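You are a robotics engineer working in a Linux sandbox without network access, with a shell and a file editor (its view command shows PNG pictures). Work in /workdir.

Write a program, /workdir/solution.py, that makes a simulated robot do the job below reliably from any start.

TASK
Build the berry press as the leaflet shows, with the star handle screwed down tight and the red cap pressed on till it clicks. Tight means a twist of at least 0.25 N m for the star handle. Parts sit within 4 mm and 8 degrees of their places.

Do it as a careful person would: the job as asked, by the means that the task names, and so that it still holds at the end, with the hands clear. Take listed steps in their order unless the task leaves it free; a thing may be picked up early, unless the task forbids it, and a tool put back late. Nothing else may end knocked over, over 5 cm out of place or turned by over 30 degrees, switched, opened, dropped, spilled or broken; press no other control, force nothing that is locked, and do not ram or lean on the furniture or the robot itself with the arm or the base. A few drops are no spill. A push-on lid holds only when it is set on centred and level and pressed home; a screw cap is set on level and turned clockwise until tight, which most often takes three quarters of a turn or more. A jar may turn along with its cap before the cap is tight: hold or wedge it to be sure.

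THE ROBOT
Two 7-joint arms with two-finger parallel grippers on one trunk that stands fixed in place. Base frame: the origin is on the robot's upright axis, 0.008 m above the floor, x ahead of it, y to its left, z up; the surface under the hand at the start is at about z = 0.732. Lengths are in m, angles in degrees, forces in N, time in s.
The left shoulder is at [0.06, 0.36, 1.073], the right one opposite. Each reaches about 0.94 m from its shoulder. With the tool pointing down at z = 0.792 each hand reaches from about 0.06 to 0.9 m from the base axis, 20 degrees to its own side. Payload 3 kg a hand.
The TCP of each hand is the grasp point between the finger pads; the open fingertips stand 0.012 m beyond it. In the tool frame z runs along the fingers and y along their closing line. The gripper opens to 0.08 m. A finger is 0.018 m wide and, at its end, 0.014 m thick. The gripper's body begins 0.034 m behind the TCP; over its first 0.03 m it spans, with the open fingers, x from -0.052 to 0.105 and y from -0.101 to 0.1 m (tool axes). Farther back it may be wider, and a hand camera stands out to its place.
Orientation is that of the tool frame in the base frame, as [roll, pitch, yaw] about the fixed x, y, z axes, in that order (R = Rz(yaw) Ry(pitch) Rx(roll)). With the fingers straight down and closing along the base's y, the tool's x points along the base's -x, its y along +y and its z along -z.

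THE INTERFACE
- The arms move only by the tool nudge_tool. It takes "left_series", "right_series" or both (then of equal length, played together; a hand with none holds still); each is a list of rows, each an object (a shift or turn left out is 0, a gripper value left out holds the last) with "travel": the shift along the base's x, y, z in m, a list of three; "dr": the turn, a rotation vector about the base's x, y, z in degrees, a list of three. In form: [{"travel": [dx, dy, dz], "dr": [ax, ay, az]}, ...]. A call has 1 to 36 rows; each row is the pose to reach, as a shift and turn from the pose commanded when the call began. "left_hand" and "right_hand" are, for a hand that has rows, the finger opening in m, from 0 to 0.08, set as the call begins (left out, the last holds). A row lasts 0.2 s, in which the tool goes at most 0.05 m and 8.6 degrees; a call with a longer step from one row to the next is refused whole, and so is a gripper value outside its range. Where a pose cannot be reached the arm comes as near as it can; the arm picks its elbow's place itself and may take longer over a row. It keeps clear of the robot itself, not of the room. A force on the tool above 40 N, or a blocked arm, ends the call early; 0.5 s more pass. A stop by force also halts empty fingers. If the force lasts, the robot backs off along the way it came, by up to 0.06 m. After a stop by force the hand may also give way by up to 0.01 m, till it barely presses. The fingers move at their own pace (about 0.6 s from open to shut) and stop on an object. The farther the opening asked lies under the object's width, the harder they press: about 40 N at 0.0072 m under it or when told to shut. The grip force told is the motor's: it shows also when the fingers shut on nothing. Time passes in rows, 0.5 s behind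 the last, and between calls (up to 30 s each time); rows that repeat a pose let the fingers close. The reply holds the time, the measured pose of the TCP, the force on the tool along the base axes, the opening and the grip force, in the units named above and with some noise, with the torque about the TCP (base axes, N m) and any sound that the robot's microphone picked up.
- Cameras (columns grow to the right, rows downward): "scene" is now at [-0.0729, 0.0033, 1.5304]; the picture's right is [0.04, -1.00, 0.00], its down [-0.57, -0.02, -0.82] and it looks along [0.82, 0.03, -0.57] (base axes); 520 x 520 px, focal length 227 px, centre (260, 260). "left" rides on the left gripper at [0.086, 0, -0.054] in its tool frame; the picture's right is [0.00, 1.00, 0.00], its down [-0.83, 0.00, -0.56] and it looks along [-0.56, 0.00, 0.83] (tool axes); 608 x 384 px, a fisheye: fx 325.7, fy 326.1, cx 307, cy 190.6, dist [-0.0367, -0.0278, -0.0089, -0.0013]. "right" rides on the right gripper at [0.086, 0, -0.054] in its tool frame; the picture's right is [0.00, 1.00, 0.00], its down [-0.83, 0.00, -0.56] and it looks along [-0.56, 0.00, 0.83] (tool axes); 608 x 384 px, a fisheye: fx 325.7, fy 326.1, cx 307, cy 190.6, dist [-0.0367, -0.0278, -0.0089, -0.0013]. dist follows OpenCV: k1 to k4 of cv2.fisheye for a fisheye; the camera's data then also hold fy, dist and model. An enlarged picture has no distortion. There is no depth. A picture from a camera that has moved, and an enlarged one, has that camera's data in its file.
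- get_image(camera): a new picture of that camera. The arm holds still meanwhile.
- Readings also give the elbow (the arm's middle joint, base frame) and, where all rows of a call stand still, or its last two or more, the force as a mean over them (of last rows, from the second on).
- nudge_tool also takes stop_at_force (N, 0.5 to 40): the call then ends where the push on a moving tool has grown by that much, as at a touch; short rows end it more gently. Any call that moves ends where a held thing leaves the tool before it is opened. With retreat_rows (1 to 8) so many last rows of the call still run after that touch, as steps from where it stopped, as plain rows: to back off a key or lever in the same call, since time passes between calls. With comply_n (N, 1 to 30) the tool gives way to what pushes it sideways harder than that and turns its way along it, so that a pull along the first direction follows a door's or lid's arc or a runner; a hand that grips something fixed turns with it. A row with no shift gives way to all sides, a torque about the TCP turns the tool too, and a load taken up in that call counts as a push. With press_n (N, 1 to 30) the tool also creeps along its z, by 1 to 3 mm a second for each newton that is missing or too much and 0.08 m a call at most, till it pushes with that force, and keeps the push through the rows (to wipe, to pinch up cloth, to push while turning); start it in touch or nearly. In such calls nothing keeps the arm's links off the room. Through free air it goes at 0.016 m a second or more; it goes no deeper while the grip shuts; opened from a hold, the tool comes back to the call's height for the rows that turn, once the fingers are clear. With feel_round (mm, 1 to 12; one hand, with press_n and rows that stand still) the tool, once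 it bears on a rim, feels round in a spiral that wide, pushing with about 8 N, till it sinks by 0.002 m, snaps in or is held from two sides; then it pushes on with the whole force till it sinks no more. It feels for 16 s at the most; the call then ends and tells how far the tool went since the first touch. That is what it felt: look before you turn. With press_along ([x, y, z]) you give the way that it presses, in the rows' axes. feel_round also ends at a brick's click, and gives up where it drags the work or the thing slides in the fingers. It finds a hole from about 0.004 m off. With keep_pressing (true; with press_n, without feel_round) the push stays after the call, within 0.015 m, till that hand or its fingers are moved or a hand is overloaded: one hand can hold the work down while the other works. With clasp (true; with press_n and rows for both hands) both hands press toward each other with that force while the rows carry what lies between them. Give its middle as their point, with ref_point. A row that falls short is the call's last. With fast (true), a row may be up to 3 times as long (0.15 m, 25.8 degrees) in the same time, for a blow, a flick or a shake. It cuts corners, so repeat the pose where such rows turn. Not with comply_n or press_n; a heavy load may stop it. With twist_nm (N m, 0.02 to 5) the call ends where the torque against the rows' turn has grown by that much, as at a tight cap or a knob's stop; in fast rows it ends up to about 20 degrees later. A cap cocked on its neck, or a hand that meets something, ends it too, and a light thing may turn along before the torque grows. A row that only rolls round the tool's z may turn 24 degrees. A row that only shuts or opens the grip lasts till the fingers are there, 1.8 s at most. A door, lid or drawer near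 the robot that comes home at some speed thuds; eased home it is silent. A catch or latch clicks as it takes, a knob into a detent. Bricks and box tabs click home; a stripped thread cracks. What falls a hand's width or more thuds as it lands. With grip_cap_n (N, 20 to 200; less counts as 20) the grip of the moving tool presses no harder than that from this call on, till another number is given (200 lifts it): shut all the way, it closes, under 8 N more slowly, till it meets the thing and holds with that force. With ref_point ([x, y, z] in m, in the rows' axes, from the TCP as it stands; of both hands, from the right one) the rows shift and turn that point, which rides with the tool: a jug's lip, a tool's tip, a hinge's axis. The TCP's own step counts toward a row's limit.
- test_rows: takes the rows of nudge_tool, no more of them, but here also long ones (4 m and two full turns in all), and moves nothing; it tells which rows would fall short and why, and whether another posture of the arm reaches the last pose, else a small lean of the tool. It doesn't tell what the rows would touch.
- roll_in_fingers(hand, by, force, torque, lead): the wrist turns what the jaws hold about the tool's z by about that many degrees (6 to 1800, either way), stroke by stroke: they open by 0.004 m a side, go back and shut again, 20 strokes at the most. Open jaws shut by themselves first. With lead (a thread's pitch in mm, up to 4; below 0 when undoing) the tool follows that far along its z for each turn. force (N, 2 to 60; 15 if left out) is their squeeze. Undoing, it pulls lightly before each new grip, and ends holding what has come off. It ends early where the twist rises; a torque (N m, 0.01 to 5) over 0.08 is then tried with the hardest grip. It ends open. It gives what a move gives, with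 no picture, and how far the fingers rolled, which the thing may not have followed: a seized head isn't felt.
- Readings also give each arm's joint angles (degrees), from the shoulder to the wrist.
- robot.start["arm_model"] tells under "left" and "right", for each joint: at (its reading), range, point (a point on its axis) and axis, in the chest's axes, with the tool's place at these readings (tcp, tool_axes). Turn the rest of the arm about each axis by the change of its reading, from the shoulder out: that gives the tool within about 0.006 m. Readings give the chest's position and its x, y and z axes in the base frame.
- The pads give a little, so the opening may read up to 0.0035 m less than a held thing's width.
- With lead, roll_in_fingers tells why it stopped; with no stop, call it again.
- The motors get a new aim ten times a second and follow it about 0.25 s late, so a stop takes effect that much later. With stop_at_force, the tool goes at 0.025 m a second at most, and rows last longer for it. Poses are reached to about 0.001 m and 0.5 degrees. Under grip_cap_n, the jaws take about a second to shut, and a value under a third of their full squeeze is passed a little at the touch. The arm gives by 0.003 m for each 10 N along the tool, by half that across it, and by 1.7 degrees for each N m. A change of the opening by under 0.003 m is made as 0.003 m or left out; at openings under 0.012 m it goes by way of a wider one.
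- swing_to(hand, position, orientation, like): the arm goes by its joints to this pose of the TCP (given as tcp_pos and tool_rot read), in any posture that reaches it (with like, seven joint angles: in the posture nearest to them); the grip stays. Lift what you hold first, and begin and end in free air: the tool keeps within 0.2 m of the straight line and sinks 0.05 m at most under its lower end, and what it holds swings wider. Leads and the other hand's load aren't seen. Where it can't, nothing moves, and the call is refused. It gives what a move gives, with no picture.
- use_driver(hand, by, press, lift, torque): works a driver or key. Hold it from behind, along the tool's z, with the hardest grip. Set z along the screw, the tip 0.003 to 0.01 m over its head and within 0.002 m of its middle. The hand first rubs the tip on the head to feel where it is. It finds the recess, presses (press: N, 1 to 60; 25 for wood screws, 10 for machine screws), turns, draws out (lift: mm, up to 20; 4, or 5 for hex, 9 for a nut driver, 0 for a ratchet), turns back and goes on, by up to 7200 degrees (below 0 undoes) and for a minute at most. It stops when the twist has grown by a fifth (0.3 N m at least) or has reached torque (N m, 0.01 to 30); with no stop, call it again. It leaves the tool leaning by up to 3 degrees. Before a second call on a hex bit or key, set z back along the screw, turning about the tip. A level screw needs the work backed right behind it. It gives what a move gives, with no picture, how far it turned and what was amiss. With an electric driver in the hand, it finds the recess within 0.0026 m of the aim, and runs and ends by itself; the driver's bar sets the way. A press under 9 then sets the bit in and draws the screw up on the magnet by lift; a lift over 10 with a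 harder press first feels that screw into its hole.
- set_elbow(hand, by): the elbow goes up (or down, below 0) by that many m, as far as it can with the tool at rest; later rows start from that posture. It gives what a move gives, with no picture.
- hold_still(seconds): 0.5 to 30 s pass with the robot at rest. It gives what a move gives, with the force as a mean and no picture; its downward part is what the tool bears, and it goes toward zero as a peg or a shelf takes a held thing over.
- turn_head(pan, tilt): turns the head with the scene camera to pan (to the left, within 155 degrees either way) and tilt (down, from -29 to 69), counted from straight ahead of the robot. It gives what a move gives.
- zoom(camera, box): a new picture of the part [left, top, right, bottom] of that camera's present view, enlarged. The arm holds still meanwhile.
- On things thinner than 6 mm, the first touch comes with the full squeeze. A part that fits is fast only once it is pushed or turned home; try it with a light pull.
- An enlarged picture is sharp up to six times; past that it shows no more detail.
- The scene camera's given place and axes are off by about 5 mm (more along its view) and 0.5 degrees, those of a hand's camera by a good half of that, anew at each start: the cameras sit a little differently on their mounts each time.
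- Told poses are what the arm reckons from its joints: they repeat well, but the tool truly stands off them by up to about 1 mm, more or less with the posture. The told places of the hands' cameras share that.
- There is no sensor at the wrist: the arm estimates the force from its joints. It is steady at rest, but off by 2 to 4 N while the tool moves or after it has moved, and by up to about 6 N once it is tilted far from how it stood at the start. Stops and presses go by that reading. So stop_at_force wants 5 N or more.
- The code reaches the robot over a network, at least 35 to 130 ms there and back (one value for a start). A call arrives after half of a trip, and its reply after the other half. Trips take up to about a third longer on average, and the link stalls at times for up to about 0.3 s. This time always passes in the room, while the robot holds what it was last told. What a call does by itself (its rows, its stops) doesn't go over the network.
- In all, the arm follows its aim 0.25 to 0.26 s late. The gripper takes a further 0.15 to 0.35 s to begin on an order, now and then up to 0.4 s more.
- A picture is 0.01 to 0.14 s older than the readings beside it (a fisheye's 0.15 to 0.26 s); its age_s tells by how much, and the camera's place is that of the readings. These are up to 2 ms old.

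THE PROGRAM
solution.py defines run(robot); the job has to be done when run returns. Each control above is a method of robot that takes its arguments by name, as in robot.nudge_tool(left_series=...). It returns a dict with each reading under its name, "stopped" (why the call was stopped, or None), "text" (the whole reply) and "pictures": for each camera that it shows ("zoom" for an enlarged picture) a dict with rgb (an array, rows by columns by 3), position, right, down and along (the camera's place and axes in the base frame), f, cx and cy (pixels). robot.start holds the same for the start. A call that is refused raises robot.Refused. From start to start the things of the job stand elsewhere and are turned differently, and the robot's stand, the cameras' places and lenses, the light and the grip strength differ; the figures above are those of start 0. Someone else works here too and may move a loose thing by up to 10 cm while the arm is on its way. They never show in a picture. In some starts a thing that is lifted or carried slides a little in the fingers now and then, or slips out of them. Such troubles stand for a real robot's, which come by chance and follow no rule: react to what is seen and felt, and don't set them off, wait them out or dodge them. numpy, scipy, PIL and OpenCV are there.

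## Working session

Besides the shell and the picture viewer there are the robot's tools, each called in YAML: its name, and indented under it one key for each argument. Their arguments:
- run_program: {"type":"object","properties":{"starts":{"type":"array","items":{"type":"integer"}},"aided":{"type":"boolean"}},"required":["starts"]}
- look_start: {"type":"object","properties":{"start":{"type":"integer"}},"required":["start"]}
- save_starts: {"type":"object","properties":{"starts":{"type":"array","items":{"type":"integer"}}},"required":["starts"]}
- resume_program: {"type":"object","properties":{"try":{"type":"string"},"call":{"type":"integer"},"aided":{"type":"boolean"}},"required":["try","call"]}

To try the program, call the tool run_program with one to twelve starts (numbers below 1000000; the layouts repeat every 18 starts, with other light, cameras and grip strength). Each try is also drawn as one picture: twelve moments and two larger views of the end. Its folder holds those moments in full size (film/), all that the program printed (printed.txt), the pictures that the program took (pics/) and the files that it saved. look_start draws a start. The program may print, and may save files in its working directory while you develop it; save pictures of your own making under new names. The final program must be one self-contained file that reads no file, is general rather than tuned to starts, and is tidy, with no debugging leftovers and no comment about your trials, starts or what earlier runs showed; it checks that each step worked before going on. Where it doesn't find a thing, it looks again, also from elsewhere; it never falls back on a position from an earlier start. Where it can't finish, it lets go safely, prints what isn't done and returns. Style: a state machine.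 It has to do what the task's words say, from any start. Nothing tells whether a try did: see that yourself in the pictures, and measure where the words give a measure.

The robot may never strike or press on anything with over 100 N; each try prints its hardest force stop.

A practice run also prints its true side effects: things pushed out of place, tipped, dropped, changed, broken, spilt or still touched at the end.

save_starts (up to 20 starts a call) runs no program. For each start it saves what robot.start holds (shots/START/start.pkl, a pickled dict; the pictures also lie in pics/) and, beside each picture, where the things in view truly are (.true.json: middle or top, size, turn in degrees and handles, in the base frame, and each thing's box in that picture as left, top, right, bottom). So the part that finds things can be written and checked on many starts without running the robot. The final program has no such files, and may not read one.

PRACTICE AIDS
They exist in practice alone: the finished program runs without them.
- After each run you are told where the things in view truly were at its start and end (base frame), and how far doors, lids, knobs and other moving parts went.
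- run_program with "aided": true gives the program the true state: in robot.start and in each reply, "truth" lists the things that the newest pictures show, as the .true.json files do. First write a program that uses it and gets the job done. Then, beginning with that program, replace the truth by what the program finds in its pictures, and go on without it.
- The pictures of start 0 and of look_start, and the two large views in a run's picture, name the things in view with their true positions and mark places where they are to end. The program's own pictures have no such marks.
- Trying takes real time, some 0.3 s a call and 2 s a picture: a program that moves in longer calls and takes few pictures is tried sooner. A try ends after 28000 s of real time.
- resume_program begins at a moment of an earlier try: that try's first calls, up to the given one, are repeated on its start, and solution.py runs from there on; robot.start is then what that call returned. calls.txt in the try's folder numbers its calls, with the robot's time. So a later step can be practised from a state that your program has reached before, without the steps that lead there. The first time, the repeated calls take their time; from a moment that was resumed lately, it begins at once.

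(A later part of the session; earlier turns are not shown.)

```bash
cd /workdir && cat src/h_build.py
```

```text
# ---------------------------------------------------------- the state machine

HOVER = 0.05        # how far above a grip the hand waits
MARGIN = 0.010      # how far above its guide a part waits
LET_GO = 0.007      # how much wider than a part the fingers let go of it
SQUEEZE = 0.004     # how far the hands aim into a hoop that they clasp
TIGHT = 0.42        # the twist that the handle is given, in N m


def clasping(heading, lean):
    """A half-open hand beside the hoop, with a corner of each fingertip on the middle of its wall."""
    tool = leaning(heading, lean)
    corners = carry(tool, lattice((-0.009, 0.009), [0], [FINGERTIP]))
    wall = np.sqrt(HOOP.shape.high[0] ** 2 - (HALF_OPEN / 2) ** 2)
    return placed(tool, [wall, 0, 0] - corners[corners[:, 0].argmin()])


def squeezing(clasp, depth):
    """A clasp that aims into the hoop's wall."""
    return nudged(clasp, -depth * unit(clasp[:3, 3] * [1, 1, 0]))


def pushing(clasp):
    """A clasp moved up, so that the fingertips' slanted ends bear on the hoop's rim."""
    return nudged(clasp, HOOP.shape.high[2] * UP + 0.006 * clasp[:3, 0] * np.sign(clasp[2, 0]))


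CLASPS = [clasping(0, -26), clasping(0, -38), clasping(180, 50)]


class Build:
    """Each state is a method that does one step, checks it and returns the next state."""

    TRIES = 10

    def __init__(self, robot):
        self.link = Link(robot)
        self.scene = Scene(self.link)
        self.arms = [Arm(self.link, side) for side in ("left", "right")]
        self.part = self.hold = self.grasp = None
        self.fallback, self.setbacks, self.failed_holds = self.survey, 0, []

    def run(self):
        state = self.survey
        while state:
            try:
                state = state()
            except Trouble as trouble:
                print(f"{state.__name__}: {trouble}")
                self.setbacks += 3 if "passed its limit" in str(trouble) else 1
                state = self.recover if self.setbacks < self.TRIES else self.give_up

    # Helpers

    def use(self, arm):
        for other in self.arms:
            if other is not arm:
                other.go_home(self.scene.obstacles())
        self.arm = arm or self.arm

    def look_at(self, part, like, *asides):
        top = part.place + UP * (part.skin[:, 2].max() - part.place[2] + MM)
        self.arm.go_look(top, 0.12 + part.shape.size / 2.5, like, self.scene.obstacles(), asides)
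        return self.arm.view()

    def look_over(self, point):
        """Two wide views of what lies round a point, by the nearer arm; from other sides after setbacks."""
        self.use(min(self.arms, key=lambda arm: norm(point - arm.linkage.shoulder)))
        target, views = np.r_[point[:2], self.scene.bench.place[2] + 0.05], []
        for side in ((-60, 60), (-90, 10), (-10, 90))[self.setbacks // 2 % 3]:
            like = leaning(bearing(point - self.arm.linkage.shoulder) + side, 56)
            self.arm.go_look(target, 0.25, like, self.scene.obstacles())
            views.append(self.arm.view())
        return views

    def measure(self, part, views, travel, spin):
        """Fit a part to the views. If they don't show it, it counts as lost."""
        doubt = Doubt(part, travel, spin)
        share = fit(doubt, views, self.scene.things())
        in_shade = part.kind is PLATE and self.scene.is_on(part)
        if share < part.kind.clarity / (3 if in_shade else 1):
            part.lose(doubt.start)
            raise Trouble(f"the {part.kind.name} is not where it should be")

    def check_seat(self, part, fall=0.0):
        """Look at a part that may have fallen some way towards its seat, and tell its misfit."""
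        part.pose = raised(part.pose, -0.7 * fall)
        views = [self.look_at(part, self.arm.pose, aside) for aside in (-20, 20)]
        self.scene.track_pan(views)
        self.measure(part, views, (2, 2, 2 + 0.4 * fall / MM), (5, 5, 20 if part.kind is HANDLE else 2))
        return self.scene.misfit(part)

    def pick_stance(self, arm, part, hold):
        tools = [part.pose @ turned @ hold.tool for turned in part.kind.turns]
        return arm.stance(tools, hold.opening, self.scene.obstacles(part), MM * np.arange(4), HOVER)

    def put_stance(self, arm, part, hold, limit=np.inf):
        """The stance in which a part gets to the first free seat that its hold allows."""
        kind, obstacles = part.kind, self.scene.obstacles(part)
        for seat in self.scene.free_seats(part):
            tools = [self.scene.pan.pose @ seat @ turned @ hold.tool for turned in kind.turns]
            stance = arm.stance(tools, hold.width + LET_GO, obstacles, spaced(kind.proud + MM, kind.drop, 1.5 * MM),
                                kind.entry + MARGIN, limit)
            if stance:
                return stance
        return Stance()

    def park_stance(self, stands, arm, part, hold, limit=np.inf):
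        """The stance in which a part is put down on one of some stands, to be taken anew."""
        tools = [stand @ turned @ hold.tool for stand in stands for turned in part.kind.turns]
        return arm.stance(tools, hold.width + LET_GO, self.scene.obstacles(part), MM * np.arange(1, 9), HOVER, limit)

    def choose(self, part):
        """The arm, hold and grasp that get a part to its seat most easily, or else to a handier place."""
        grasps = cache(lambda arm, hold: self.pick_stance(arm, part, hold))
        for goal_stance in self.put_stance, *(partial(self.park_stance, some) for some in self.scene.stands(part.kind)):
            least, choice = np.inf, None
            for hold, arm in product(sorted(part.kind.holds, key=lambda hold: hold.cost), self.arms):
                cost = hold.cost + 0.7 * (arm is not self.arm) + self.failed_holds.count(hold)
                if cost < least:
                    cost += grasps(arm, hold).cost
                if cost < least:
                    cost += goal_stance(arm, part, hold, least - cost).cost
                if cost < least:
                    least, choice = cost, (arm, hold, grasps(arm, hold))
            if choice:
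                return choice
        return None

    def plan(self, part):
        choice = self.choose(part)
        if not choice:
            raise Trouble(f"there is no way to take the {part.kind.name}")
        arm, self.hold, self.grasp = choice
        self.use(arm)

    def hover_pose(self, tool):
        """Where the open fingers wait before they go down on both sides of a part."""
        return nudged(tool, HOVER * unit(UP - tool[2, 1] * tool[:3, 1]))

    def take(self, part, tool, hold):
        """Go down from the hover, and close the fingers on a part."""
        self.arm.move(nudged(tool, 0.6 * change(tool, self.hover_pose(tool))[0]), hold.opening)
        if self.arm.lower(tool) > 3 * MM:
            raise Trouble(f"the hand met something on its way to the {part.kind.name}")
        self.arm.grip(0)
        self.check_grip(part, hold.width)

    def check_grip(self, part, width):
        if not max(width - 4.5 * MM, 1.5 * MM) < self.arm.opening < width + 2.5 * MM:
            raise Trouble(f"the {part.kind.name} is not in the fingers")

    def check_load(self):
        """See how the part sits in the fingers. Gives the view and the part as it hangs there."""
        arm, things = self.arm, self.scene.things()
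        self.check_grip(self.part, self.hold.width)
        view = arm.view()
        still, slid, swung = (Thing(arm.load.shape, arm.pose @ arm.load.pose) for _ in range(3))
        shares = {still: fit(Doubt(still, (1, 0.4, 1), 0.4, arm.pose), [view], things) + 0.06,
                  slid: fit(Doubt(slid, (4, 0.4, 4), (1, 8, 1), arm.pose), [view], things),
                  swung: fit(Doubt(swung, (5, 1, 5), 14, arm.pose), [view], things) - 0.12}
        held = max(shares, key=shares.get)
        if shares[held] < 0.4:
            raise Trouble(f"the {self.part.kind.name} is not to be made out in the fingers")
        arm.load.pose = inv(arm.pose) @ held.pose
        self.hold = Hold(inv(arm.load.pose), self.hold.width, 0)
        return view, held

    def set_down(self, stance, entry):
        """Lower the part and let go of it, if it gets down to where it is guided."""
        part, arm = self.part, self.arm
        self.link.sounds.clear()
        guided = entry - stance.lift - 5 * MM
        short = arm.lower(stance.tool)
        if short > guided and part.kind is STAVE:
            arm.follow([arm.pose] * 2, press_n=8, feel_round=5, press_along=(-UP).tolist())
            short = arm.pose[2, 3] - stance.tool[2, 3]
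        elif guided > short > 3 * MM:
            short = arm.lower(stance.tool, 12)
        self.check_grip(part, self.hold.width)
        if short > max(guided, 1.5 * MM):
            arm.move(raised(arm.pose, MARGIN))
            raise Trouble(f"the {part.kind.name} caught on its way down")
        part.pose, arm.load = arm.pose @ arm.load.pose, None
        arm.grip(self.hold.width + LET_GO)
        arm.move(raised(arm.pose, HOVER), step=0.012)

    def take_stock(self):
        """Take the hands away and see with the head camera what has moved."""
        self.use(None)
        view = self.scene.overview()
        if not self.scene.track_pan([view]):
            self.scene.find_pan(view)
        missed = self.part.pose is None and self.part.last_seen is not None
        self.scene.take_stock(view, self.part if missed else None)

    def stand_over(self, tools, opening, *touched):
        """Hover over the easiest of some poses. Gives that pose."""
        obstacles = self.scene.obstacles(*touched)
        stances = {arm: arm.stance(tools, opening, obstacles, [0], HOVER) for arm in self.arms}
        arm = min(stances, key=lambda arm: stances[arm].cost + 0.5 * (arm is not self.arm))
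        if not stances[arm]:
            raise Trouble("neither arm gets there")
        self.use(arm)
        arm.travel(raised(stances[arm].tool, HOVER), stances[arm].joints, self.scene.obstacles(), opening)
        return stances[arm].tool

    def clasp_stances(self, pose, hoop):
        """For each arm its stance, on opposite sides of the hoop; the arm that is at the press comes first."""
        obstacles, choices = self.scene.obstacles(hoop), []
        arms = sorted(self.arms, key=lambda arm: arm is not self.arm)
        for heading in np.arange(45, 136, 15) - bearing(pose[:3, 0]):
            sides = {arm: pose @ turn("z", heading + 180 * (arm.side == "right")) for arm in arms}
            choices.append({arm: arm.stance(side @ CLASPS, HALF_OPEN, obstacles, [0], HOVER) for arm, side in sides.items()})
        stances = min(choices, key=lambda choice: sum(stance.cost for stance in choice.values()))
        if not all(stances.values()):
            raise Trouble("the hands do not both get to the hoop")
        return stances

    def work_both_hands(self, hoop, start, path):
        """Clasp the hoop, which is at `start`, from two sides, and lead each hand along the path of its clasp."""
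        series = {}
        for arm, stance in self.clasp_stances(start, hoop).items():
            tools = path(inv(start) @ stance.tool)
            things = self.scene.things() + [other.hand for other in self.arms if other is not arm]
            arm.travel(raised(tools[0], HOVER), stance.joints, Obstacles(self.scene.bench, things), HALF_OPEN)
            arm.move(tools[0], step=0.008)
            count = 35 // (len(tools) - 1)
            series |= arm.rows([nudged(first, *np.multiply(change(first, second), min(row / (count - 1), 1)))
                                for first, second in zip(tools, tools[1:]) for row in range(1, count + 1)])
        self.link.call("nudge_tool", **series)
        for arm in self.arms:
            arm.move(raised(arm.pose, HOVER), step=0.012)
        self.use(self.arm)

    def check_hoop(self, slack):
        """Look at the hoop, which may hang anywhere along the staves. Tells whether it is in its place."""
        hoop = self.scene.first(HOOP)
        hoop.pose = raised(self.scene.pan.pose @ hoop.seat, HOOP.drop)
        beside, above, lean = self.check_seat(hoop, HOOP.drop)
        hoop.done = np.hypot(beside, above) < slack and lean < 4
        return hoop.done

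    def hardship(self, pans):
        """For each pose of the pan, the strain of the hardest reach that building on it takes."""
        def easiest(arm, tools):
            poses = (np.array(pans)[:, None] @ tools).reshape(-1, 4, 4)
            return arm.linkage.solve(poses)[1].reshape(len(pans), -1).min(1)
        left, right = self.arms
        upright = [shift(z=0.23) @ turned @ leaning(0, 0) for turned in turns(3)]
        plate = [shift(z=0.21) @ turned @ PLATE.holds[0].tool for turned in turns(8)]
        jobs = [easiest(left, [seat @ turned @ STAVE.holds[0].tool for turned in turns(2)]) for seat in STAVE.seats]
        jobs += [easiest(right, plate), np.minimum(easiest(left, upright), easiest(right, upright))]
        return np.max(jobs, 0)

    def best_stand(self):
        """Where on the board the pan is easiest to work on, without moving it needlessly."""
        scene, pan = self.scene, self.scene.pan
        clutter = scene.obstacles(pan).points[:-1]
        stands, costs = [pan.pose], [-0.8]
        for x, y, degrees in lattice(spaced(-0.08, 0.04, 0.015), spaced(-0.06, 0.06, 0.015), (-15, 0, 15)):
            stand = nudged(placed(pan.pose, carry(scene.bench.pose, [x, y, 0])), spin=np.radians(degrees) * UP)
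            room = min(Thing(PAN.shape, pose).gap(clutter).min() for pose in through([pan.pose, stand], 0.03, 20))
            if room > 6 * MM:
                stands.append(stand)
                costs.append(4 * norm(stand[:3, 3] - pan.place) + abs(degrees) / 150 + 10 * (0.03 - room))
        return stands[np.argmin(self.hardship(stands) + costs)]

    # States: getting ready

    def survey(self):
        for arm in self.arms:
            arm.move(arm.home)
        view = self.scene.overview()
        self.scene.find_pan(view)
        self.scene.find_board(view)
        return self.calibrate

    def calibrate(self):
        """Look at the pan from all round, to learn its place and how the cameras sit."""
        scene, views = self.scene, []
        for arm in self.arms:
            ahead = bearing(scene.pan.place - arm.linkage.shoulder)
            for heading, lean in (-80, 0), (-35, 72), (35, 72), (80, 0):
                arm.go_look(scene.pan.place + 0.06 * UP, 0.26, leaning(ahead + heading, lean), scene.obstacles())
                views.append(arm.view())
            arm.go_home(scene.obstacles())
        overview = scene.overview()
        if calibrate(scene.pan, [overview, *views], scene.things()) < PAN.clarity + 0.12:
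            raise Trouble("the views of the pan do not agree")
        scene.orient_pan(views)
        scene.find_board(overview)
        scene.find_leaflet([scene.glance(), overview])
        scene.take_stock(overview)
        return self.arrange

    def arrange(self):
        """Bring the pan nearer, by its spindle, if some of its slots are out of easy reach."""
        pan, (hold,) = self.scene.pan, PAN.holds
        stand = self.best_stand()
        if stand is pan.pose:
            return self.next_part
        tool = self.stand_over([pan.pose @ turned @ hold.tool for turned in PAN.turns], hold.opening)
        if not self.scene.track_pan([self.arm.view()]):
            raise Trouble("the pan is not where it was")
        self.take(pan, tool, hold)
        goal = stand @ inv(pan.pose) @ self.arm.pose
        self.arm.follow(through([self.arm.pose, raised(self.arm.pose, 0.014), raised(goal, 0.014), goal], 0.006, 2))
        pan.pose = placed(stand, stand[:3, 3] + change(goal, self.arm.pose)[0] * [1, 1, 0])
        self.arm.grip(hold.opening)
        self.arm.move(raised(self.arm.pose, 0.11))
        views = [self.look_at(pan, self.arm.pose, aside) for aside in (-15, 15)]
        if fit(Doubt(pan, (6, 6, 0.5), (0.01, 0.01, 10)), views, self.scene.things()) < PAN.clarity:
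            raise Trouble("the pan is not where it was set down")
        self.scene.orient_pan(views)
        if np.isinf(self.hardship([pan.pose])[0]):
            raise Trouble("the pan is still out of reach")
        return self.next_part

    # States: one part after the other

    def next_part(self):
        """Go on in the leaflet's order. Of the staves, take one that has fallen, or else the handiest."""
        def effort(part):
            if part.pose is None or part.kind is not STAVE:
                return np.inf
            if abs(part.pose[2, 2]) < 0.97:
                return 0 if self.choose(part) else 100
            return min(99, *(self.pick_stance(arm, part, part.kind.holds[0]).cost for arm in self.arms))
        self.fallback = self.find
        due = [part for part in self.scene.parts if not part.done]
        if not due:
            return self.finish
        self.part = part = min((part for part in due if part.kind is due[0].kind), key=effort)
        if part.pose is None:
            return self.find
        if part.mounted:
            return {HOOP: self.settle, HANDLE: self.screw, CAP: self.press}[part.kind]
        if self.scene.is_on(part):
            return self.inspect
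        return self.approach if self.choose(part) else self.drag

    def find(self):
        """See what has moved. Look for lost parts where they were last, then all over the table."""
        scene, kind = self.scene, self.part.kind
        self.take_stock()
        places = list(carry(scene.bench.pose, lattice((0.1, -0.16), (0.13, -0.13, 0.39, -0.39), [0])))
        for part in scene.lost(kind):
            if part.last_seen is not None:
                last = part.last_seen[:3, 3]
                places = [last] + sorted(places, key=lambda place: norm(place - last))
        for place in places:
            if scene.lost(kind):
                scene.search_nearby(kind, self.look_over(place), place)
        if all(part.mounted or part.pose is None for part in scene.parts if part.kind is kind) and scene.lost(kind):
            raise Trouble(f"the {kind.name} is not to be seen")
        return self.next_part

    def drag(self):
        """Slide a part that no grip gets to away from the press, under the shut fingertips."""
        part, start = self.part, self.part.pose
        top = shift(*part.place[:2], part.skin[:, 2].max() + FINGERTIP + 2 * MM)
        part.lose(start)
        tool = self.stand_over([top @ leaning(*angles) for angles in product(range(0, 360, 15), (0, -20, 40))], 0)
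        obstacles, slides = self.scene.obstacles(), [np.zeros(3)]
        least = min(Thing(part.shape, start).gap(obstacles.points).min(), 0) - 1.5 * MM
        for heading in range(0, 360, 10):
            for slide in spaced(np.zeros(3), polar(0.08, heading), 0.005):
                if (Thing(part.shape, nudged(start, slide)).gap(obstacles.points).min() < least
                        or obstacles.gap(Thing(hand_shape(0), nudged(tool, slide)), graze=0.01) < 1.5 * MM):
                    break
                slides.append(slide)
        slide = max(slides, key=lambda slide: norm(start[:3, 3] + slide - self.scene.pan.place) - 0.3 * slide[0])
        self.arm.lower(raised(tool, -0.015), 7)
        self.arm.move(nudged(self.arm.pose, slide), step=0.004, press_n=7, press_along=(-UP).tolist())
        part.lose(nudged(start, slide))
        raise Trouble(f"the {part.kind.name} had to be slid into the open")

    def approach(self):
        """Measure the part from two sides, the second time from right above the grip."""
        part = self.part
        large = part.kind in (STAVE, HOOP)
        self.plan(part)
        views = [self.look_at(part, self.grasp.tool, -30, 30)]
        self.measure(part, views, 4 if large else (7, 7, 4), 3 if large else 12)
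        for _ in range(4):
            self.plan(part)
            hover = self.hover_pose(self.grasp.tool)
            if len(views) > 1 and self.arm.is_at(hover, 0.012):
                return self.pick
            self.arm.travel(hover, self.grasp.joints, self.scene.obstacles(), self.hold.width + 0.028)
            views.append(self.arm.view())
            self.measure(part, views, 3, 2 if large else 6)
        raise Trouble(f"no grip on the {part.kind.name} could be settled on")

    def pick(self):
        part, arm = self.part, self.arm
        self.scene.align_rack(part)
        self.failed_holds.append(self.hold)
        self.take(part, self.grasp.tool, self.hold)
        self.failed_holds.clear()
        arm.load = Thing(part.shape, inv(arm.pose) @ raised(self.grasp.tool, -self.grasp.lift) @ inv(self.hold.tool))
        part.lose(part.pose)
        arm.move(raised(arm.pose, 0.035), step=0.006)
        return self.carry

    def carry(self):
        """Bring the part over its seat, till a picture shows the two in line."""
        part, arm = self.part, self.arm
        self.check_load()
        for looks in range(5):
            self.grasp = self.put_stance(arm, part, self.hold)
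            if not self.grasp:
                return self.park
            hover = raised(self.grasp.tool, part.kind.entry + MARGIN - self.grasp.lift)
            if looks and arm.is_at(hover, 0.004):
                arm.move(raised(hover, -MARGIN / 2))
                return self.insert
            if arm.is_at(hover, 0.03):
                arm.move(hover, step=0.01)
            else:
                arm.travel(hover, self.grasp.joints, self.scene.obstacles())
            view, held = self.check_load()
            if not self.scene.track_pan([view], [held]):
                self.take_stock()
        raise Trouble(f"the {part.kind.name} could not be lined up with its seat")

    def insert(self):
        self.set_down(self.grasp, self.part.kind.entry)
        return self.inspect

    def inspect(self):
        """See whether the part has gone down to its seat."""
        scene, part = self.scene, self.part
        beside, above, _ = self.check_seat(part, scene.misfit(part)[1] - part.kind.proud)
        if not scene.is_on(part):
            raise Trouble(f"the {part.kind.name} is {beside / MM:.0f} mm beside and {above / MM:.0f} mm above its seat")
        part.seat = scene.nearest_seat(part)
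        if part.kind is PLATE:  # leaning staves may hold it up till the spacer comes down on it
            part.pose = scene.pan.pose @ part.seat
        part.mounted, part.done, self.setbacks = True, part.kind not in (HOOP, HANDLE, CAP), 0
        return self.next_part

    def park(self):
        """Put the part down, to take it anew with a better grip."""
        part, arm = self.part, self.arm
        for stands in self.scene.stands(part.kind):
            stance = self.park_stance(stands, arm, part, self.hold)
            if stance:
                arm.travel(raised(stance.tool, 0.03), stance.joints, self.scene.obstacles())
                self.set_down(stance, STAVE.entry - 3 * MM)
                part.lose(part.pose)
                raise Trouble(f"the {part.kind.name} needs another grip")
        raise Trouble(f"there is no place to put the {part.kind.name} down")

    # States: fastening

    def settle(self):
        """The hoop tends to catch on the staves. Both hands push it down, and centre it on its posts."""
        def push_down(clasp):
            poses = raised(askew, 0.012), askew, raised(seat, -5.5 * MM)
            return [pose @ pushing(clasp) for pose in poses] + [raised(seat, 0.01) @ squeezing(pushing(clasp), -LET_GO)]

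        def centre(clasp):
            centred = raised(seat, 3 * MM)
            poses = askew, placed(seat, [*hoop.place[:2], centred[2, 3]]), centred, raised(seat, -MM)
            return [askew @ squeezing(clasp, -LET_GO), *(pose @ squeezing(clasp, SQUEEZE) for pose in poses),
                    seat @ squeezing(clasp, -LET_GO)]

        hoop = self.part
        for slack in MM * np.array([2.2, 2.4, 2.8, 3.4]):
            seat = self.scene.pan.pose @ hoop.seat
            askew = nudged(placed(seat, hoop.place), spin=np.cross(UP, hoop.pose[:3, 2]) * np.sign(hoop.pose[2, 2]))
            self.work_both_hands(hoop, askew, push_down if self.scene.misfit(hoop)[1] > 1.8 * MM else centre)
            if self.check_hoop(slack):
                return self.next_part
        raise Trouble("the hoop does not settle on its posts")

    def screw(self):
        part, pan, hold = self.part, self.scene.pan, HANDLE.holds[0]
        upright = shift(*pan.place[:2], part.place[2] + 5 * MM) @ turn("z", bearing(part.pose[:3, 0]))
        tool = self.stand_over([upright @ turned @ leaning(0, 0) for turned in turns(6)], hold.opening, part)
        self.take(part, tool, hold)
        for _ in range(6):
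            reply = self.link.call("roll_in_fingers", hand=self.arm.side, by=720, force=30, torque=TIGHT, lead=1.25)
            if reply["stopped"]:
                break
            self.arm.move(shift(*pan.place[:2], self.arm.pose[2, 3]) @ leaning(bearing(self.arm.pose[:3, 0]), 0))
        self.arm.move(raised(self.arm.pose, HOVER), WIDE_OPEN, step=0.01)
        above = self.check_seat(part, self.scene.misfit(part)[1])[1]
        if "torque asked for" not in (reply["stopped"] or "") or above > 3.5 * MM:
            raise Trouble("the star handle is not down tight")
        part.done = True
        return self.next_part

    def press(self):
        part, pan = self.part, self.scene.pan
        top = pan.pose @ part.seat @ shift(z=CAP.shape.high[2] + CAP.proud + FINGERTIP)
        tool = self.stand_over([top @ turned @ leaning(0, 0) for turned in turns(12)], 0, part, pan)
        self.arm.lower(raised(tool, 2 * MM))
        free = self.arm.reading("contact_force")[2]
        for _ in range(14):
            clicked = any("snap" in sound or "click" in sound for sound in self.link.sounds)
            if clicked or self.arm.reading("contact_force")[2] - free > 32:
                break
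            self.arm.move(raised(self.arm.pose, -1.5 * MM))
        self.arm.move(raised(self.arm.pose, HOVER))
        if self.check_seat(part)[1] > 3 * MM or not clicked:
            raise Trouble("the red cap has not clicked home")
        part.done = True
        return self.next_part

    # States: ends and mishaps

    def finish(self):
        """See that the hoop has kept its place, and take the hands away."""
        if not self.check_hoop(3.4 * MM):
            raise Trouble("the hoop has shifted")
        self.use(None)
        print("The press is built.")

    def recover(self):
        """Get the hand clear, and take the work up again."""
        arm = self.arm
        if arm.load and arm.opening < 1.5 * MM:
            self.part.lose(arm.pose @ arm.load.pose)
            arm.load = None
        arm.back_off()
        if arm.load:
            return self.carry if self.setbacks % 3 else self.park
        return self.fallback

    def give_up(self):
        """Put down what is held, take the hands away and tell what is left."""
        for step in [self.park] * bool(self.arm.load) + [self.arm.back_off, lambda: self.use(None)]:
            try:
                step()
            except Trouble as trouble:
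                print(trouble)
        print("Not done:", ", ".join(part.kind.name for part in self.scene.parts if not part.done) or "the last look")


def run(robot):
    Build(robot).run()
```

```bash
cd /workdir && cat src/a_head.py src/b_shapes.py src/c_parts.py
```

```text
"""Build the berry press: staves, hoop, plate, spacer, washer, star handle, cap.

Every part is known by its shape. The head camera finds it roughly and a hand
camera fits the shape to the picture's edges: where the part lies, how it sits
in the fingers, and whether it ended in its place. Grips and paths are chosen
against the arms' reach and a model of everything seen so far. The class Build
at the end is the state machine. Lengths are in m, angles in degrees, and poses
are 4 x 4 matrices in the base frame unless said otherwise.
"""
from copy import copy
from dataclasses import dataclass
from functools import cache, partial
from itertools import combinations, islice, product

import cv2
import numpy as np
from numpy.linalg import inv, norm
from scipy.spatial import ConvexHull, KDTree
from scipy.spatial.distance import cdist
from scipy.spatial.transform import Rotation

MM = 0.001
UP = np.array([0.0, 0.0, 1.0])


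# --------------------------------------------------------------------- poses

def shift(x=0.0, y=0.0, z=0.0):
    pose = np.eye(4)
    pose[:3, 3] = x, y, z
    return pose


def turn(axis, degrees):
    pose = np.eye(4)
    pose[:3, :3] = Rotation.from_euler(axis, degrees, degrees=True).as_matrix()
    return pose


def leaning(heading, lean):
    """A tool that points down and by `lean` towards the heading, its camera on that side."""
    return turn("z", heading) @ turn("y", -lean) @ turn("x", 180)


def carry(pose, points):
    """The points of a frame, seen from outside it."""
    return np.asarray(points) @ pose[:3, :3].T + pose[:3, 3]


def within(pose, points):
    """Outside points, seen from within a frame."""
    return (np.asarray(points) - pose[:3, 3]) @ pose[:3, :3]


def nudged(pose, travel=(0, 0, 0), spin=(0, 0, 0)):
    """The pose, shifted and spun (a rotation vector, radians) about its own origin."""
    result = pose.copy()
    result[:3, :3] = cv2.Rodrigues(np.array(spin, float))[0] @ pose[:3, :3]
    result[:3, 3] += travel
    return result


def raised(pose, height):
    return nudged(pose, UP * height)


def placed(pose, point):
    return nudged(pose, np.asarray(point) - pose[:3, 3])


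def change(first, second):
    """The travel and spin that lead from one pose to another."""
    spin = Rotation.from_matrix(second[:3, :3] @ first[:3, :3].T).as_rotvec()
    return second[:3, 3] - first[:3, 3], spin


def through(poses, step=0.04, degrees=7.5):
    """Evenly spaced poses along a path, after its first one."""
    legs = [change(first, second) for first, second in zip(poses, poses[1:])]
    lengths = [max(norm(travel) / step, np.degrees(norm(spin)) / degrees, 1e-6) for travel, spin in legs]
    marks = np.cumsum([0] + lengths)
    path = []
    for done in np.interp(spaced(0, marks[-1], 1)[1:], marks, range(len(poses))):
        leg = min(int(done), len(legs) - 1)
        path.append(nudged(poses[leg], *np.multiply(legs[leg], done - leg)))
    return path


def unit(vectors):
    return vectors / np.maximum(norm(vectors, axis=-1, keepdims=True), 1e-12)


def angle(first, second):
    return np.degrees(np.arccos(np.clip(unit(first) @ unit(second), -1, 1)))


def bearing(vector):
    return np.degrees(np.arctan2(vector[1], vector[0]))


def spaced(first, last, step):
    return np.linspace(first, last, int(np.ceil(norm(np.subtract(last, first)) / step)) + 1)


def lattice(*axes):
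    return np.stack(np.meshgrid(*axes, indexing="ij"), -1).reshape(-1, len(axes))


# -------------------------------------------------------------------- shapes
# Shapes are given in mm. An edge is a row of a point and the edge's direction there.

def line(first, last, step):
    count = max(1, round(norm(last - first) / step))
    parts = (np.arange(count)[:, None] + 0.5) / count
    return np.hstack([first + parts * (last - first), np.tile(unit(last - first), (count, 1))])


def circle(centre, radius, step):
    around = np.linspace(0, 2 * np.pi, max(8, round(2 * np.pi * radius / step)), endpoint=False)
    outward = np.stack([np.cos(around), np.sin(around), 0 * around], 1)
    return np.hstack([centre + radius * outward, np.cross(UP, outward)])


def polar(radius, degrees, height=0.0):
    return np.array([radius * np.cos(np.radians(degrees)), radius * np.sin(np.radians(degrees)), height])


class Tube:
    """An upright round solid, with a bore or a narrower top if wanted."""

    def __init__(self, outer, bottom, top, bore=0, crown=None, at=(0, 0, 0)):
        sizes = MM * np.array([outer, bottom, top, bore, crown or outer])
        self.outer, self.bottom, self.top, self.bore, self.crown = sizes
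        self.at = MM * np.array(at)

    def radius(self, height):
        return self.outer + (self.crown - self.outer) * (height - self.bottom) / (self.top - self.bottom)

    def gap(self, points):
        x, y, z = (points - self.at).T
        out = np.hypot(x, y)
        wall = np.maximum(out - self.radius(z), self.bore - out if self.bore else -np.inf)
        return np.maximum(wall, np.maximum(self.bottom - z, z - self.top))

    def edges(self, eye, step):
        ends = self.bottom + 0.1 * MM, self.top - 0.1 * MM
        found = [circle(self.at + UP * z, radius, step)
                 for z in ends for radius in (self.radius(z), self.bore) if radius]
        eye = eye - self.at
        aside = np.degrees(np.arccos(np.clip(self.radius(eye[2]) / max(norm(eye[:2]), MM), -1, 1)))
        for side in (aside, -aside) if 0 < aside < 180 else ():
            found.append(line(*(self.at + polar(self.radius(z), bearing(eye) + side, z) for z in ends), step))
        return np.vstack(found)

    def skin(self, step):
        heights = spaced(self.bottom, self.top, 1.5 * step)
        return np.vstack([circle(self.at + UP * z, self.radius(z), step)[:, :3] for z in heights])


class Block:
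    """A convex solid, given by its corners."""

    def __init__(self, corners, pose=shift()):
        corners = carry(pose, MM * np.vstack(corners))
        self.planes = np.unique(ConvexHull(corners).equations.round(7), axis=0)
        faces = abs(corners @ self.planes[:, :3].T + self.planes[:, 3]) < 1e-6
        self.lines = [(corners[a], corners[b]) for a, b in combinations(range(len(corners)), 2)
                      if (faces[a] & faces[b]).sum() > 1]
        self.drawn = {}

    def gap(self, points):
        return (self.planes[:, :3] @ points.T + self.planes[:, 3:]).max(0)

    def edges(self, eye, step):
        if step not in self.drawn:
            self.drawn[step] = np.vstack([line(*ends, step) for ends in self.lines])
        return self.drawn[step]

    def skin(self, step):
        return np.vstack([spaced(*ends, step) for ends in self.lines])


def box(xs, ys, zs, pose=shift()):
    return Block(lattice(xs, ys, zs), pose)


class Shape:
    """Solids joined into one, and marks: further straight edges on their surface."""

    def __init__(self, *solids, marks=()):
        self.solids, self.marks = solids, MM * np.array(marks)
        self.skin = np.vstack([solid.skin(4 * MM) for solid in solids])
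        self.low, self.high = self.skin.min(0), self.skin.max(0)
        self.size = norm(self.high - self.low)
        self.step = min(MM + self.size / 80, 8 * MM)

    def gap(self, points, most=0.03):
        """How far the points lie outside the shape at least, counted up to `most`."""
        gaps = np.full(len(points), most)
        near = ((points > self.low - most) & (points < self.high + most)).all(1)
        if near.any():
            gaps[near] = np.min([solid.gap(points[near]) for solid in self.solids], 0, initial=most)
        return gaps

    def hides(self, points, eye):
        """Which of the points the shape hides from an eye."""
        rays = unit(eye - points) + 1e-12
        walls = (np.stack([self.low - MM, self.high + MM])[:, None] - points) / rays
        first, last = walls.min(0).max(1), np.minimum(walls.max(0).min(1), norm(eye - points, axis=1) - 0.03)
        depths = np.r_[0, MM, np.arange(2.5 * MM, self.size, 2.5 * MM)] + np.maximum(first, 0)[:, None]
        which, step = np.nonzero(depths < last[:, None])
        inside = self.gap(points[which] + rays[which] * depths[which, step, None]) < -0.05 * MM
        return np.bincount(which[inside], minlength=len(points)) > 0

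    def outline(self, eye, step):
        """The edges that an eye sees of the shape, evenly spaced as it sees them."""
        edges = np.vstack([solid.edges(eye, step) for solid in self.solids]
                          + [line(*ends, step) for ends in self.marks])
        lengths = norm(np.cross(edges[:, 3:], unit(eye - edges[:, :3])), axis=1)
        edges = edges[np.diff(np.cumsum(lengths).round(), prepend=0) > 0]
        return edges[~self.hides(edges[:, :3], eye)]


@cache
def hand_shape(opening):
    """The gripper with its camera and wrist, in the tool frame, for an opening in whole mm."""
    fingers = []
    for side in (1, -1):
        def across(*offsets):
            return side * (opening / 2 + np.array(offsets))
        fingers += [box((-9, 9), across(0, 14), (-7, 12)),
                    Block([lattice((-9, 9), across(5, 15), [-7]), lattice((-11, 11), across(9, 26), (-20, -34))])]
    return Shape(*fingers,
                 box((-20, 20), (-103, 103), (-100, -34)),
                 box((-52, 0), (-18, 18), (-80, -40)),
                 box((74, 110), (-20, 20), (-87, -53)),
                 Block([lattice([26], (-8, 8), (-100, -88)), lattice([80], (-8, 8), (-80, -68))]),
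                 Tube(34, -100, -45, crown=20), Tube(46, -135, -100), Tube(60, -290, -135))


# ------------------------------------------------------------------ the parts
# The pan's origin is the middle of its underside, that of every other part its centre.

@dataclass(eq=False)
class Thing:
    shape: Shape
    pose: np.ndarray = None

    @property
    def place(self):
        return self.pose[:3, 3]

    @property
    def skin(self):
        return carry(self.pose, self.shape.skin)

    def gap(self, points, most=0.03):
        return self.shape.gap(within(self.pose, points), most)

    def hides(self, points, eye):
        return self.shape.hides(within(self.pose, points), within(self.pose, eye))


@dataclass(eq=False)
class Hold:
    tool: np.ndarray        # the tool's pose in the frame of the upright part
    width: float
    cost: float
    room: float = 0.014     # how much wider than the part the fingers come down

    @property
    def opening(self):
        return self.width + self.room


@dataclass(eq=False)
class Kind:
    name: str
    shape: Shape
    turns: list             # the turns that leave it as it is
    holds: list
    seats: list = ()        # where it belongs, in the pan's frame
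    entry: float = 0.0      # from how far above its seat it is guided
    drop: float = 0.0       # from how far above its seat it may be let go
    proud: float = 0.0      # how far above its seat it stays till it is fastened
    clarity: float = 0.57   # the share of its edges that a picture has to bear out


@dataclass(eq=False)
class Part(Thing):
    kind: Kind = None
    seat: np.ndarray = None     # the seat that it was given
    last_seen: np.ndarray = None
    mounted: bool = False       # it is on the press
    done: bool = False          # and needs no more fastening

    def lose(self, last_seen):
        self.pose, self.last_seen = None, last_seen
        self.mounted = self.done = False


def facing(headings):
    return [turn("z", heading) for heading in headings]


def turns(count, either_way_up=False):
    flips = (0, 180) if either_way_up else (0,)
    return [turn("x", flip) @ turn("z", 360 * k / count) for flip in flips for k in range(count)]


def holds(width, point, heading, costs):
    """Holds across a width at a point (mm), one for each lean that has a cost."""
    return [Hold(shift(*MM * np.array(point)) @ leaning(heading, lean), width * MM, cost)
            for lean, cost in costs.items()]


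def spare_holds(shape, widths, heights):
    """Fingertip holds from all round, for a part that has fallen: across each heading's width, at each height."""
    spares = [Hold(shift(z=height * MM) @ leaning(heading, lean) @ shift(z=-8 * MM), width * MM,
                   6 + abs(heading) / 30 + abs(abs(lean) - 50) / 100 + rank / 4, 7 * MM)
              for (heading, width), (rank, height), lean
              in product(widths.items(), enumerate(heights), range(-170, 180, 20))]
    return [hold for hold in spares if hand_shape(round(hold.opening / MM)).gap(within(hold.tool, shape.skin)).min() > MM]


def grounded(shape, pose):
    """A pose, raised till the shape's lowest point is at height 0."""
    return raised(pose, -carry(pose, shape.skin)[:, 2].min())


def any_rests(kind):
    """Poses of a part every way up, leaving out those that look the same."""
    either_way_up = kind.turns[-1][2, 2] < 0
    rolls = range(0, 360 * (1 + either_way_up) // len(kind.turns), 30)
    return [grounded(kind.shape, turn("zyz", (roll, tilt, heading)))
            for roll, tilt in product(rolls, range(0, 181 - 90 * either_way_up, 15))
            for heading in np.arange(0, 360, 360 / round(1 + 29 * np.sin(np.radians(tilt))))]


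SLOT = np.array([[41, -15, 30], [51, -15, 30], [51, 15, 30], [41, 15, 30]])
SPOUT_AND_POSTS = Shape(
    Block([lattice((-12, 12), [-82], (10, 24)), lattice((-7, 7), [-108], (10, 20))]),
    *(Tube(4.2, 12, 66, at=polar(59.6, 22.5 + 90 * k)) for k in range(4)))
STAVE_CORNERS = np.vstack([lattice((-4.5, 4.5), (-14.5, 14.5), (-41.2, 41.2)),
                           lattice((-2.6, 2.6), (-12.5, 12.5), (-45, 45))])
# At these leans the spindle passes between the gripper's body and its camera.
ROUND_SPINDLE = {46: 0, 54: 0.4}
ANY_LEAN = {**ROUND_SPINDLE, 22: 0.3, 0: 0.3}

PAN = Kind(
    "pan",
    Shape(Tube(83.8, 11, 24, bore=78.8), Tube(79.5, 0, 12, crown=83.5), *SPOUT_AND_POSTS.solids,
          Block([polar(59.3, 22.5 + 45 * k, z) for k in range(8) for z in (12, 30)]),
          Tube(5.7, 30, 141), Tube(4.2, 140, 168), Tube(4.2, 168, 170, crown=2.8),
          marks=[carry(pose, SLOT[[side - 1, side]]) for pose in turns(8) for side in range(4)]),
    turns(24), holds(11.4, (0, 0, 90), 0, {48: 0}), clarity=0.5)
STAVE = Kind(
    "stave", Shape(Block(STAVE_CORNERS)), turns(2, True),
    holds(9, (0, -5.5, 37), 90, {38: 0}) + holds(9, (0, -2, 38), 90, {46: 0.3, 54: 1, -46: 2})
    + holds(9, (0, -10, 36), 90, {31: 0.4})
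    + holds(29, (-11, 0, 36), 180, {-35: 3, -50: 3, -65: 3}) + holds(29, (-9, 0, 36), 0, {70: 3.5}),
    [pose @ shift(0.046, 0, 0.057) for pose in turns(8)], entry=0.018, drop=0.012)
HOOP = Kind(
    "hoop", Shape(Tube(57.4, -9, 9, bore=54.5)), turns(24, True),
    [hold for side in (-56, 56) for hold in holds(4.4, (0, side, 11), 0, {**ROUND_SPINDLE, 20: 6, -20: 6})],
    [shift(z=0.075)], entry=0.036, drop=0.034)
PLATE = Kind(
    "pressing plate", Shape(Tube(39, -18, -8.8, bore=6.5), Tube(14, -8.8, 21, bore=6.5)), turns(24),
    holds(28, (0, 0, 14), 0, ROUND_SPINDLE),
    [shift(z=0.051)], entry=0.140, drop=0.07)
SPACER = Kind(
    "spacer", Shape(Tube(22.8, -21.7, 21.7, bore=6.7)), turns(24, True),
    holds(46, (0, 0, 15), 0, {**ROUND_SPINDLE, -46: 1.5}),
    [shift(z=0.094)], entry=0.098, drop=0.02, clarity=0.64)
WASHER = Kind(
    "washer", Shape(Tube(14.7, -5, 5, bore=7.4)), turns(24, True),
    holds(30, (0, 0, 10.5), 0, {**ROUND_SPINDLE, 22: 0.3, 62: 1.2}) + holds(30, (0, 0, 8), 0, {0: 0.3}),
    [shift(z=0.121)], entry=0.054, drop=0.025)
HANDLE = Kind(
    "star handle",
    Shape(Tube(13.5, -12, -3.5, bore=6.4), Tube(20.7, -4, 12, bore=6.4),
          *(Tube(6.4, -4, 12, at=polar(19.6, 60 * k)) for k in range(6))),
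    turns(6), holds(48, (0, 0, 7), 0, ANY_LEAN),
    [shift(z=0.138)], entry=0.044, drop=0.016, proud=0.008, clarity=0.52)
CAP = Kind(
    "red cap", Shape(Tube(9, -10, 6, bore=5), Tube(9, 6, 10, crown=4.8)), turns(24),
    holds(18, (0, 0, 8), 0, ANY_LEAN) + holds(18, (-4, 0, 11), 0, {35: 1.2})
    + holds(18, (-6.5, 0, 3), 180, {-35: 1.5, -50: 1.5, -65: 1.5}),
    [shift(z=0.168)], entry=0.012, drop=0.005, proud=0.002, clarity=0.68)
STAVE.holds += spare_holds(STAVE.shape, {0: 29, 16: 30, -16: 30, 32: 29, -32: 29, 90: 9}, (18, 0, 36))
PLATE.holds += spare_holds(PLATE.shape, {0: 28}, [10])
SPACER.holds += spare_holds(SPACER.shape, {0: 46}, (0, 12))
WASHER.holds += spare_holds(WASHER.shape, {0: 30}, [0])
HANDLE.holds += spare_holds(HANDLE.shape, {0: 48, 30: 52}, [4])
CAP.holds += spare_holds(CAP.shape, {0: 18}, [0])

# The board's origin is the middle of its top, with x to the back and the rack on the left.
BOARD = box((-128, 128), (-390, 390), (-9, 0))
TABLE = box((-700, 500), (-900, 900), (-400, -9))
LEAFLET_CORNERS = np.vstack([lattice((-96, 96), (-210, 210), [0]), lattice((54, 57), (-210, 210), [265])])
LEAFLET = Shape(Block(LEAFLET_CORNERS))
BEHIND_BOARD = Block([lattice((135, 500), (-600, 30), [-9]), lattice((285, 500), (-600, 30), [270])])
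HOLDERS = [shift(x, y, 0.045) @ turn("z", 90) for y, x in lattice(0.145 + 0.052 * np.arange(4), (-0.05, 0.05))]
RACK = Shape(*(box((-10, 10), (-22, 22), (-45, -31), pose) for pose in HOLDERS))
BOARD_WITH_STAVES = Shape(BOARD, *(Block(STAVE_CORNERS, pose) for pose in HOLDERS))
```

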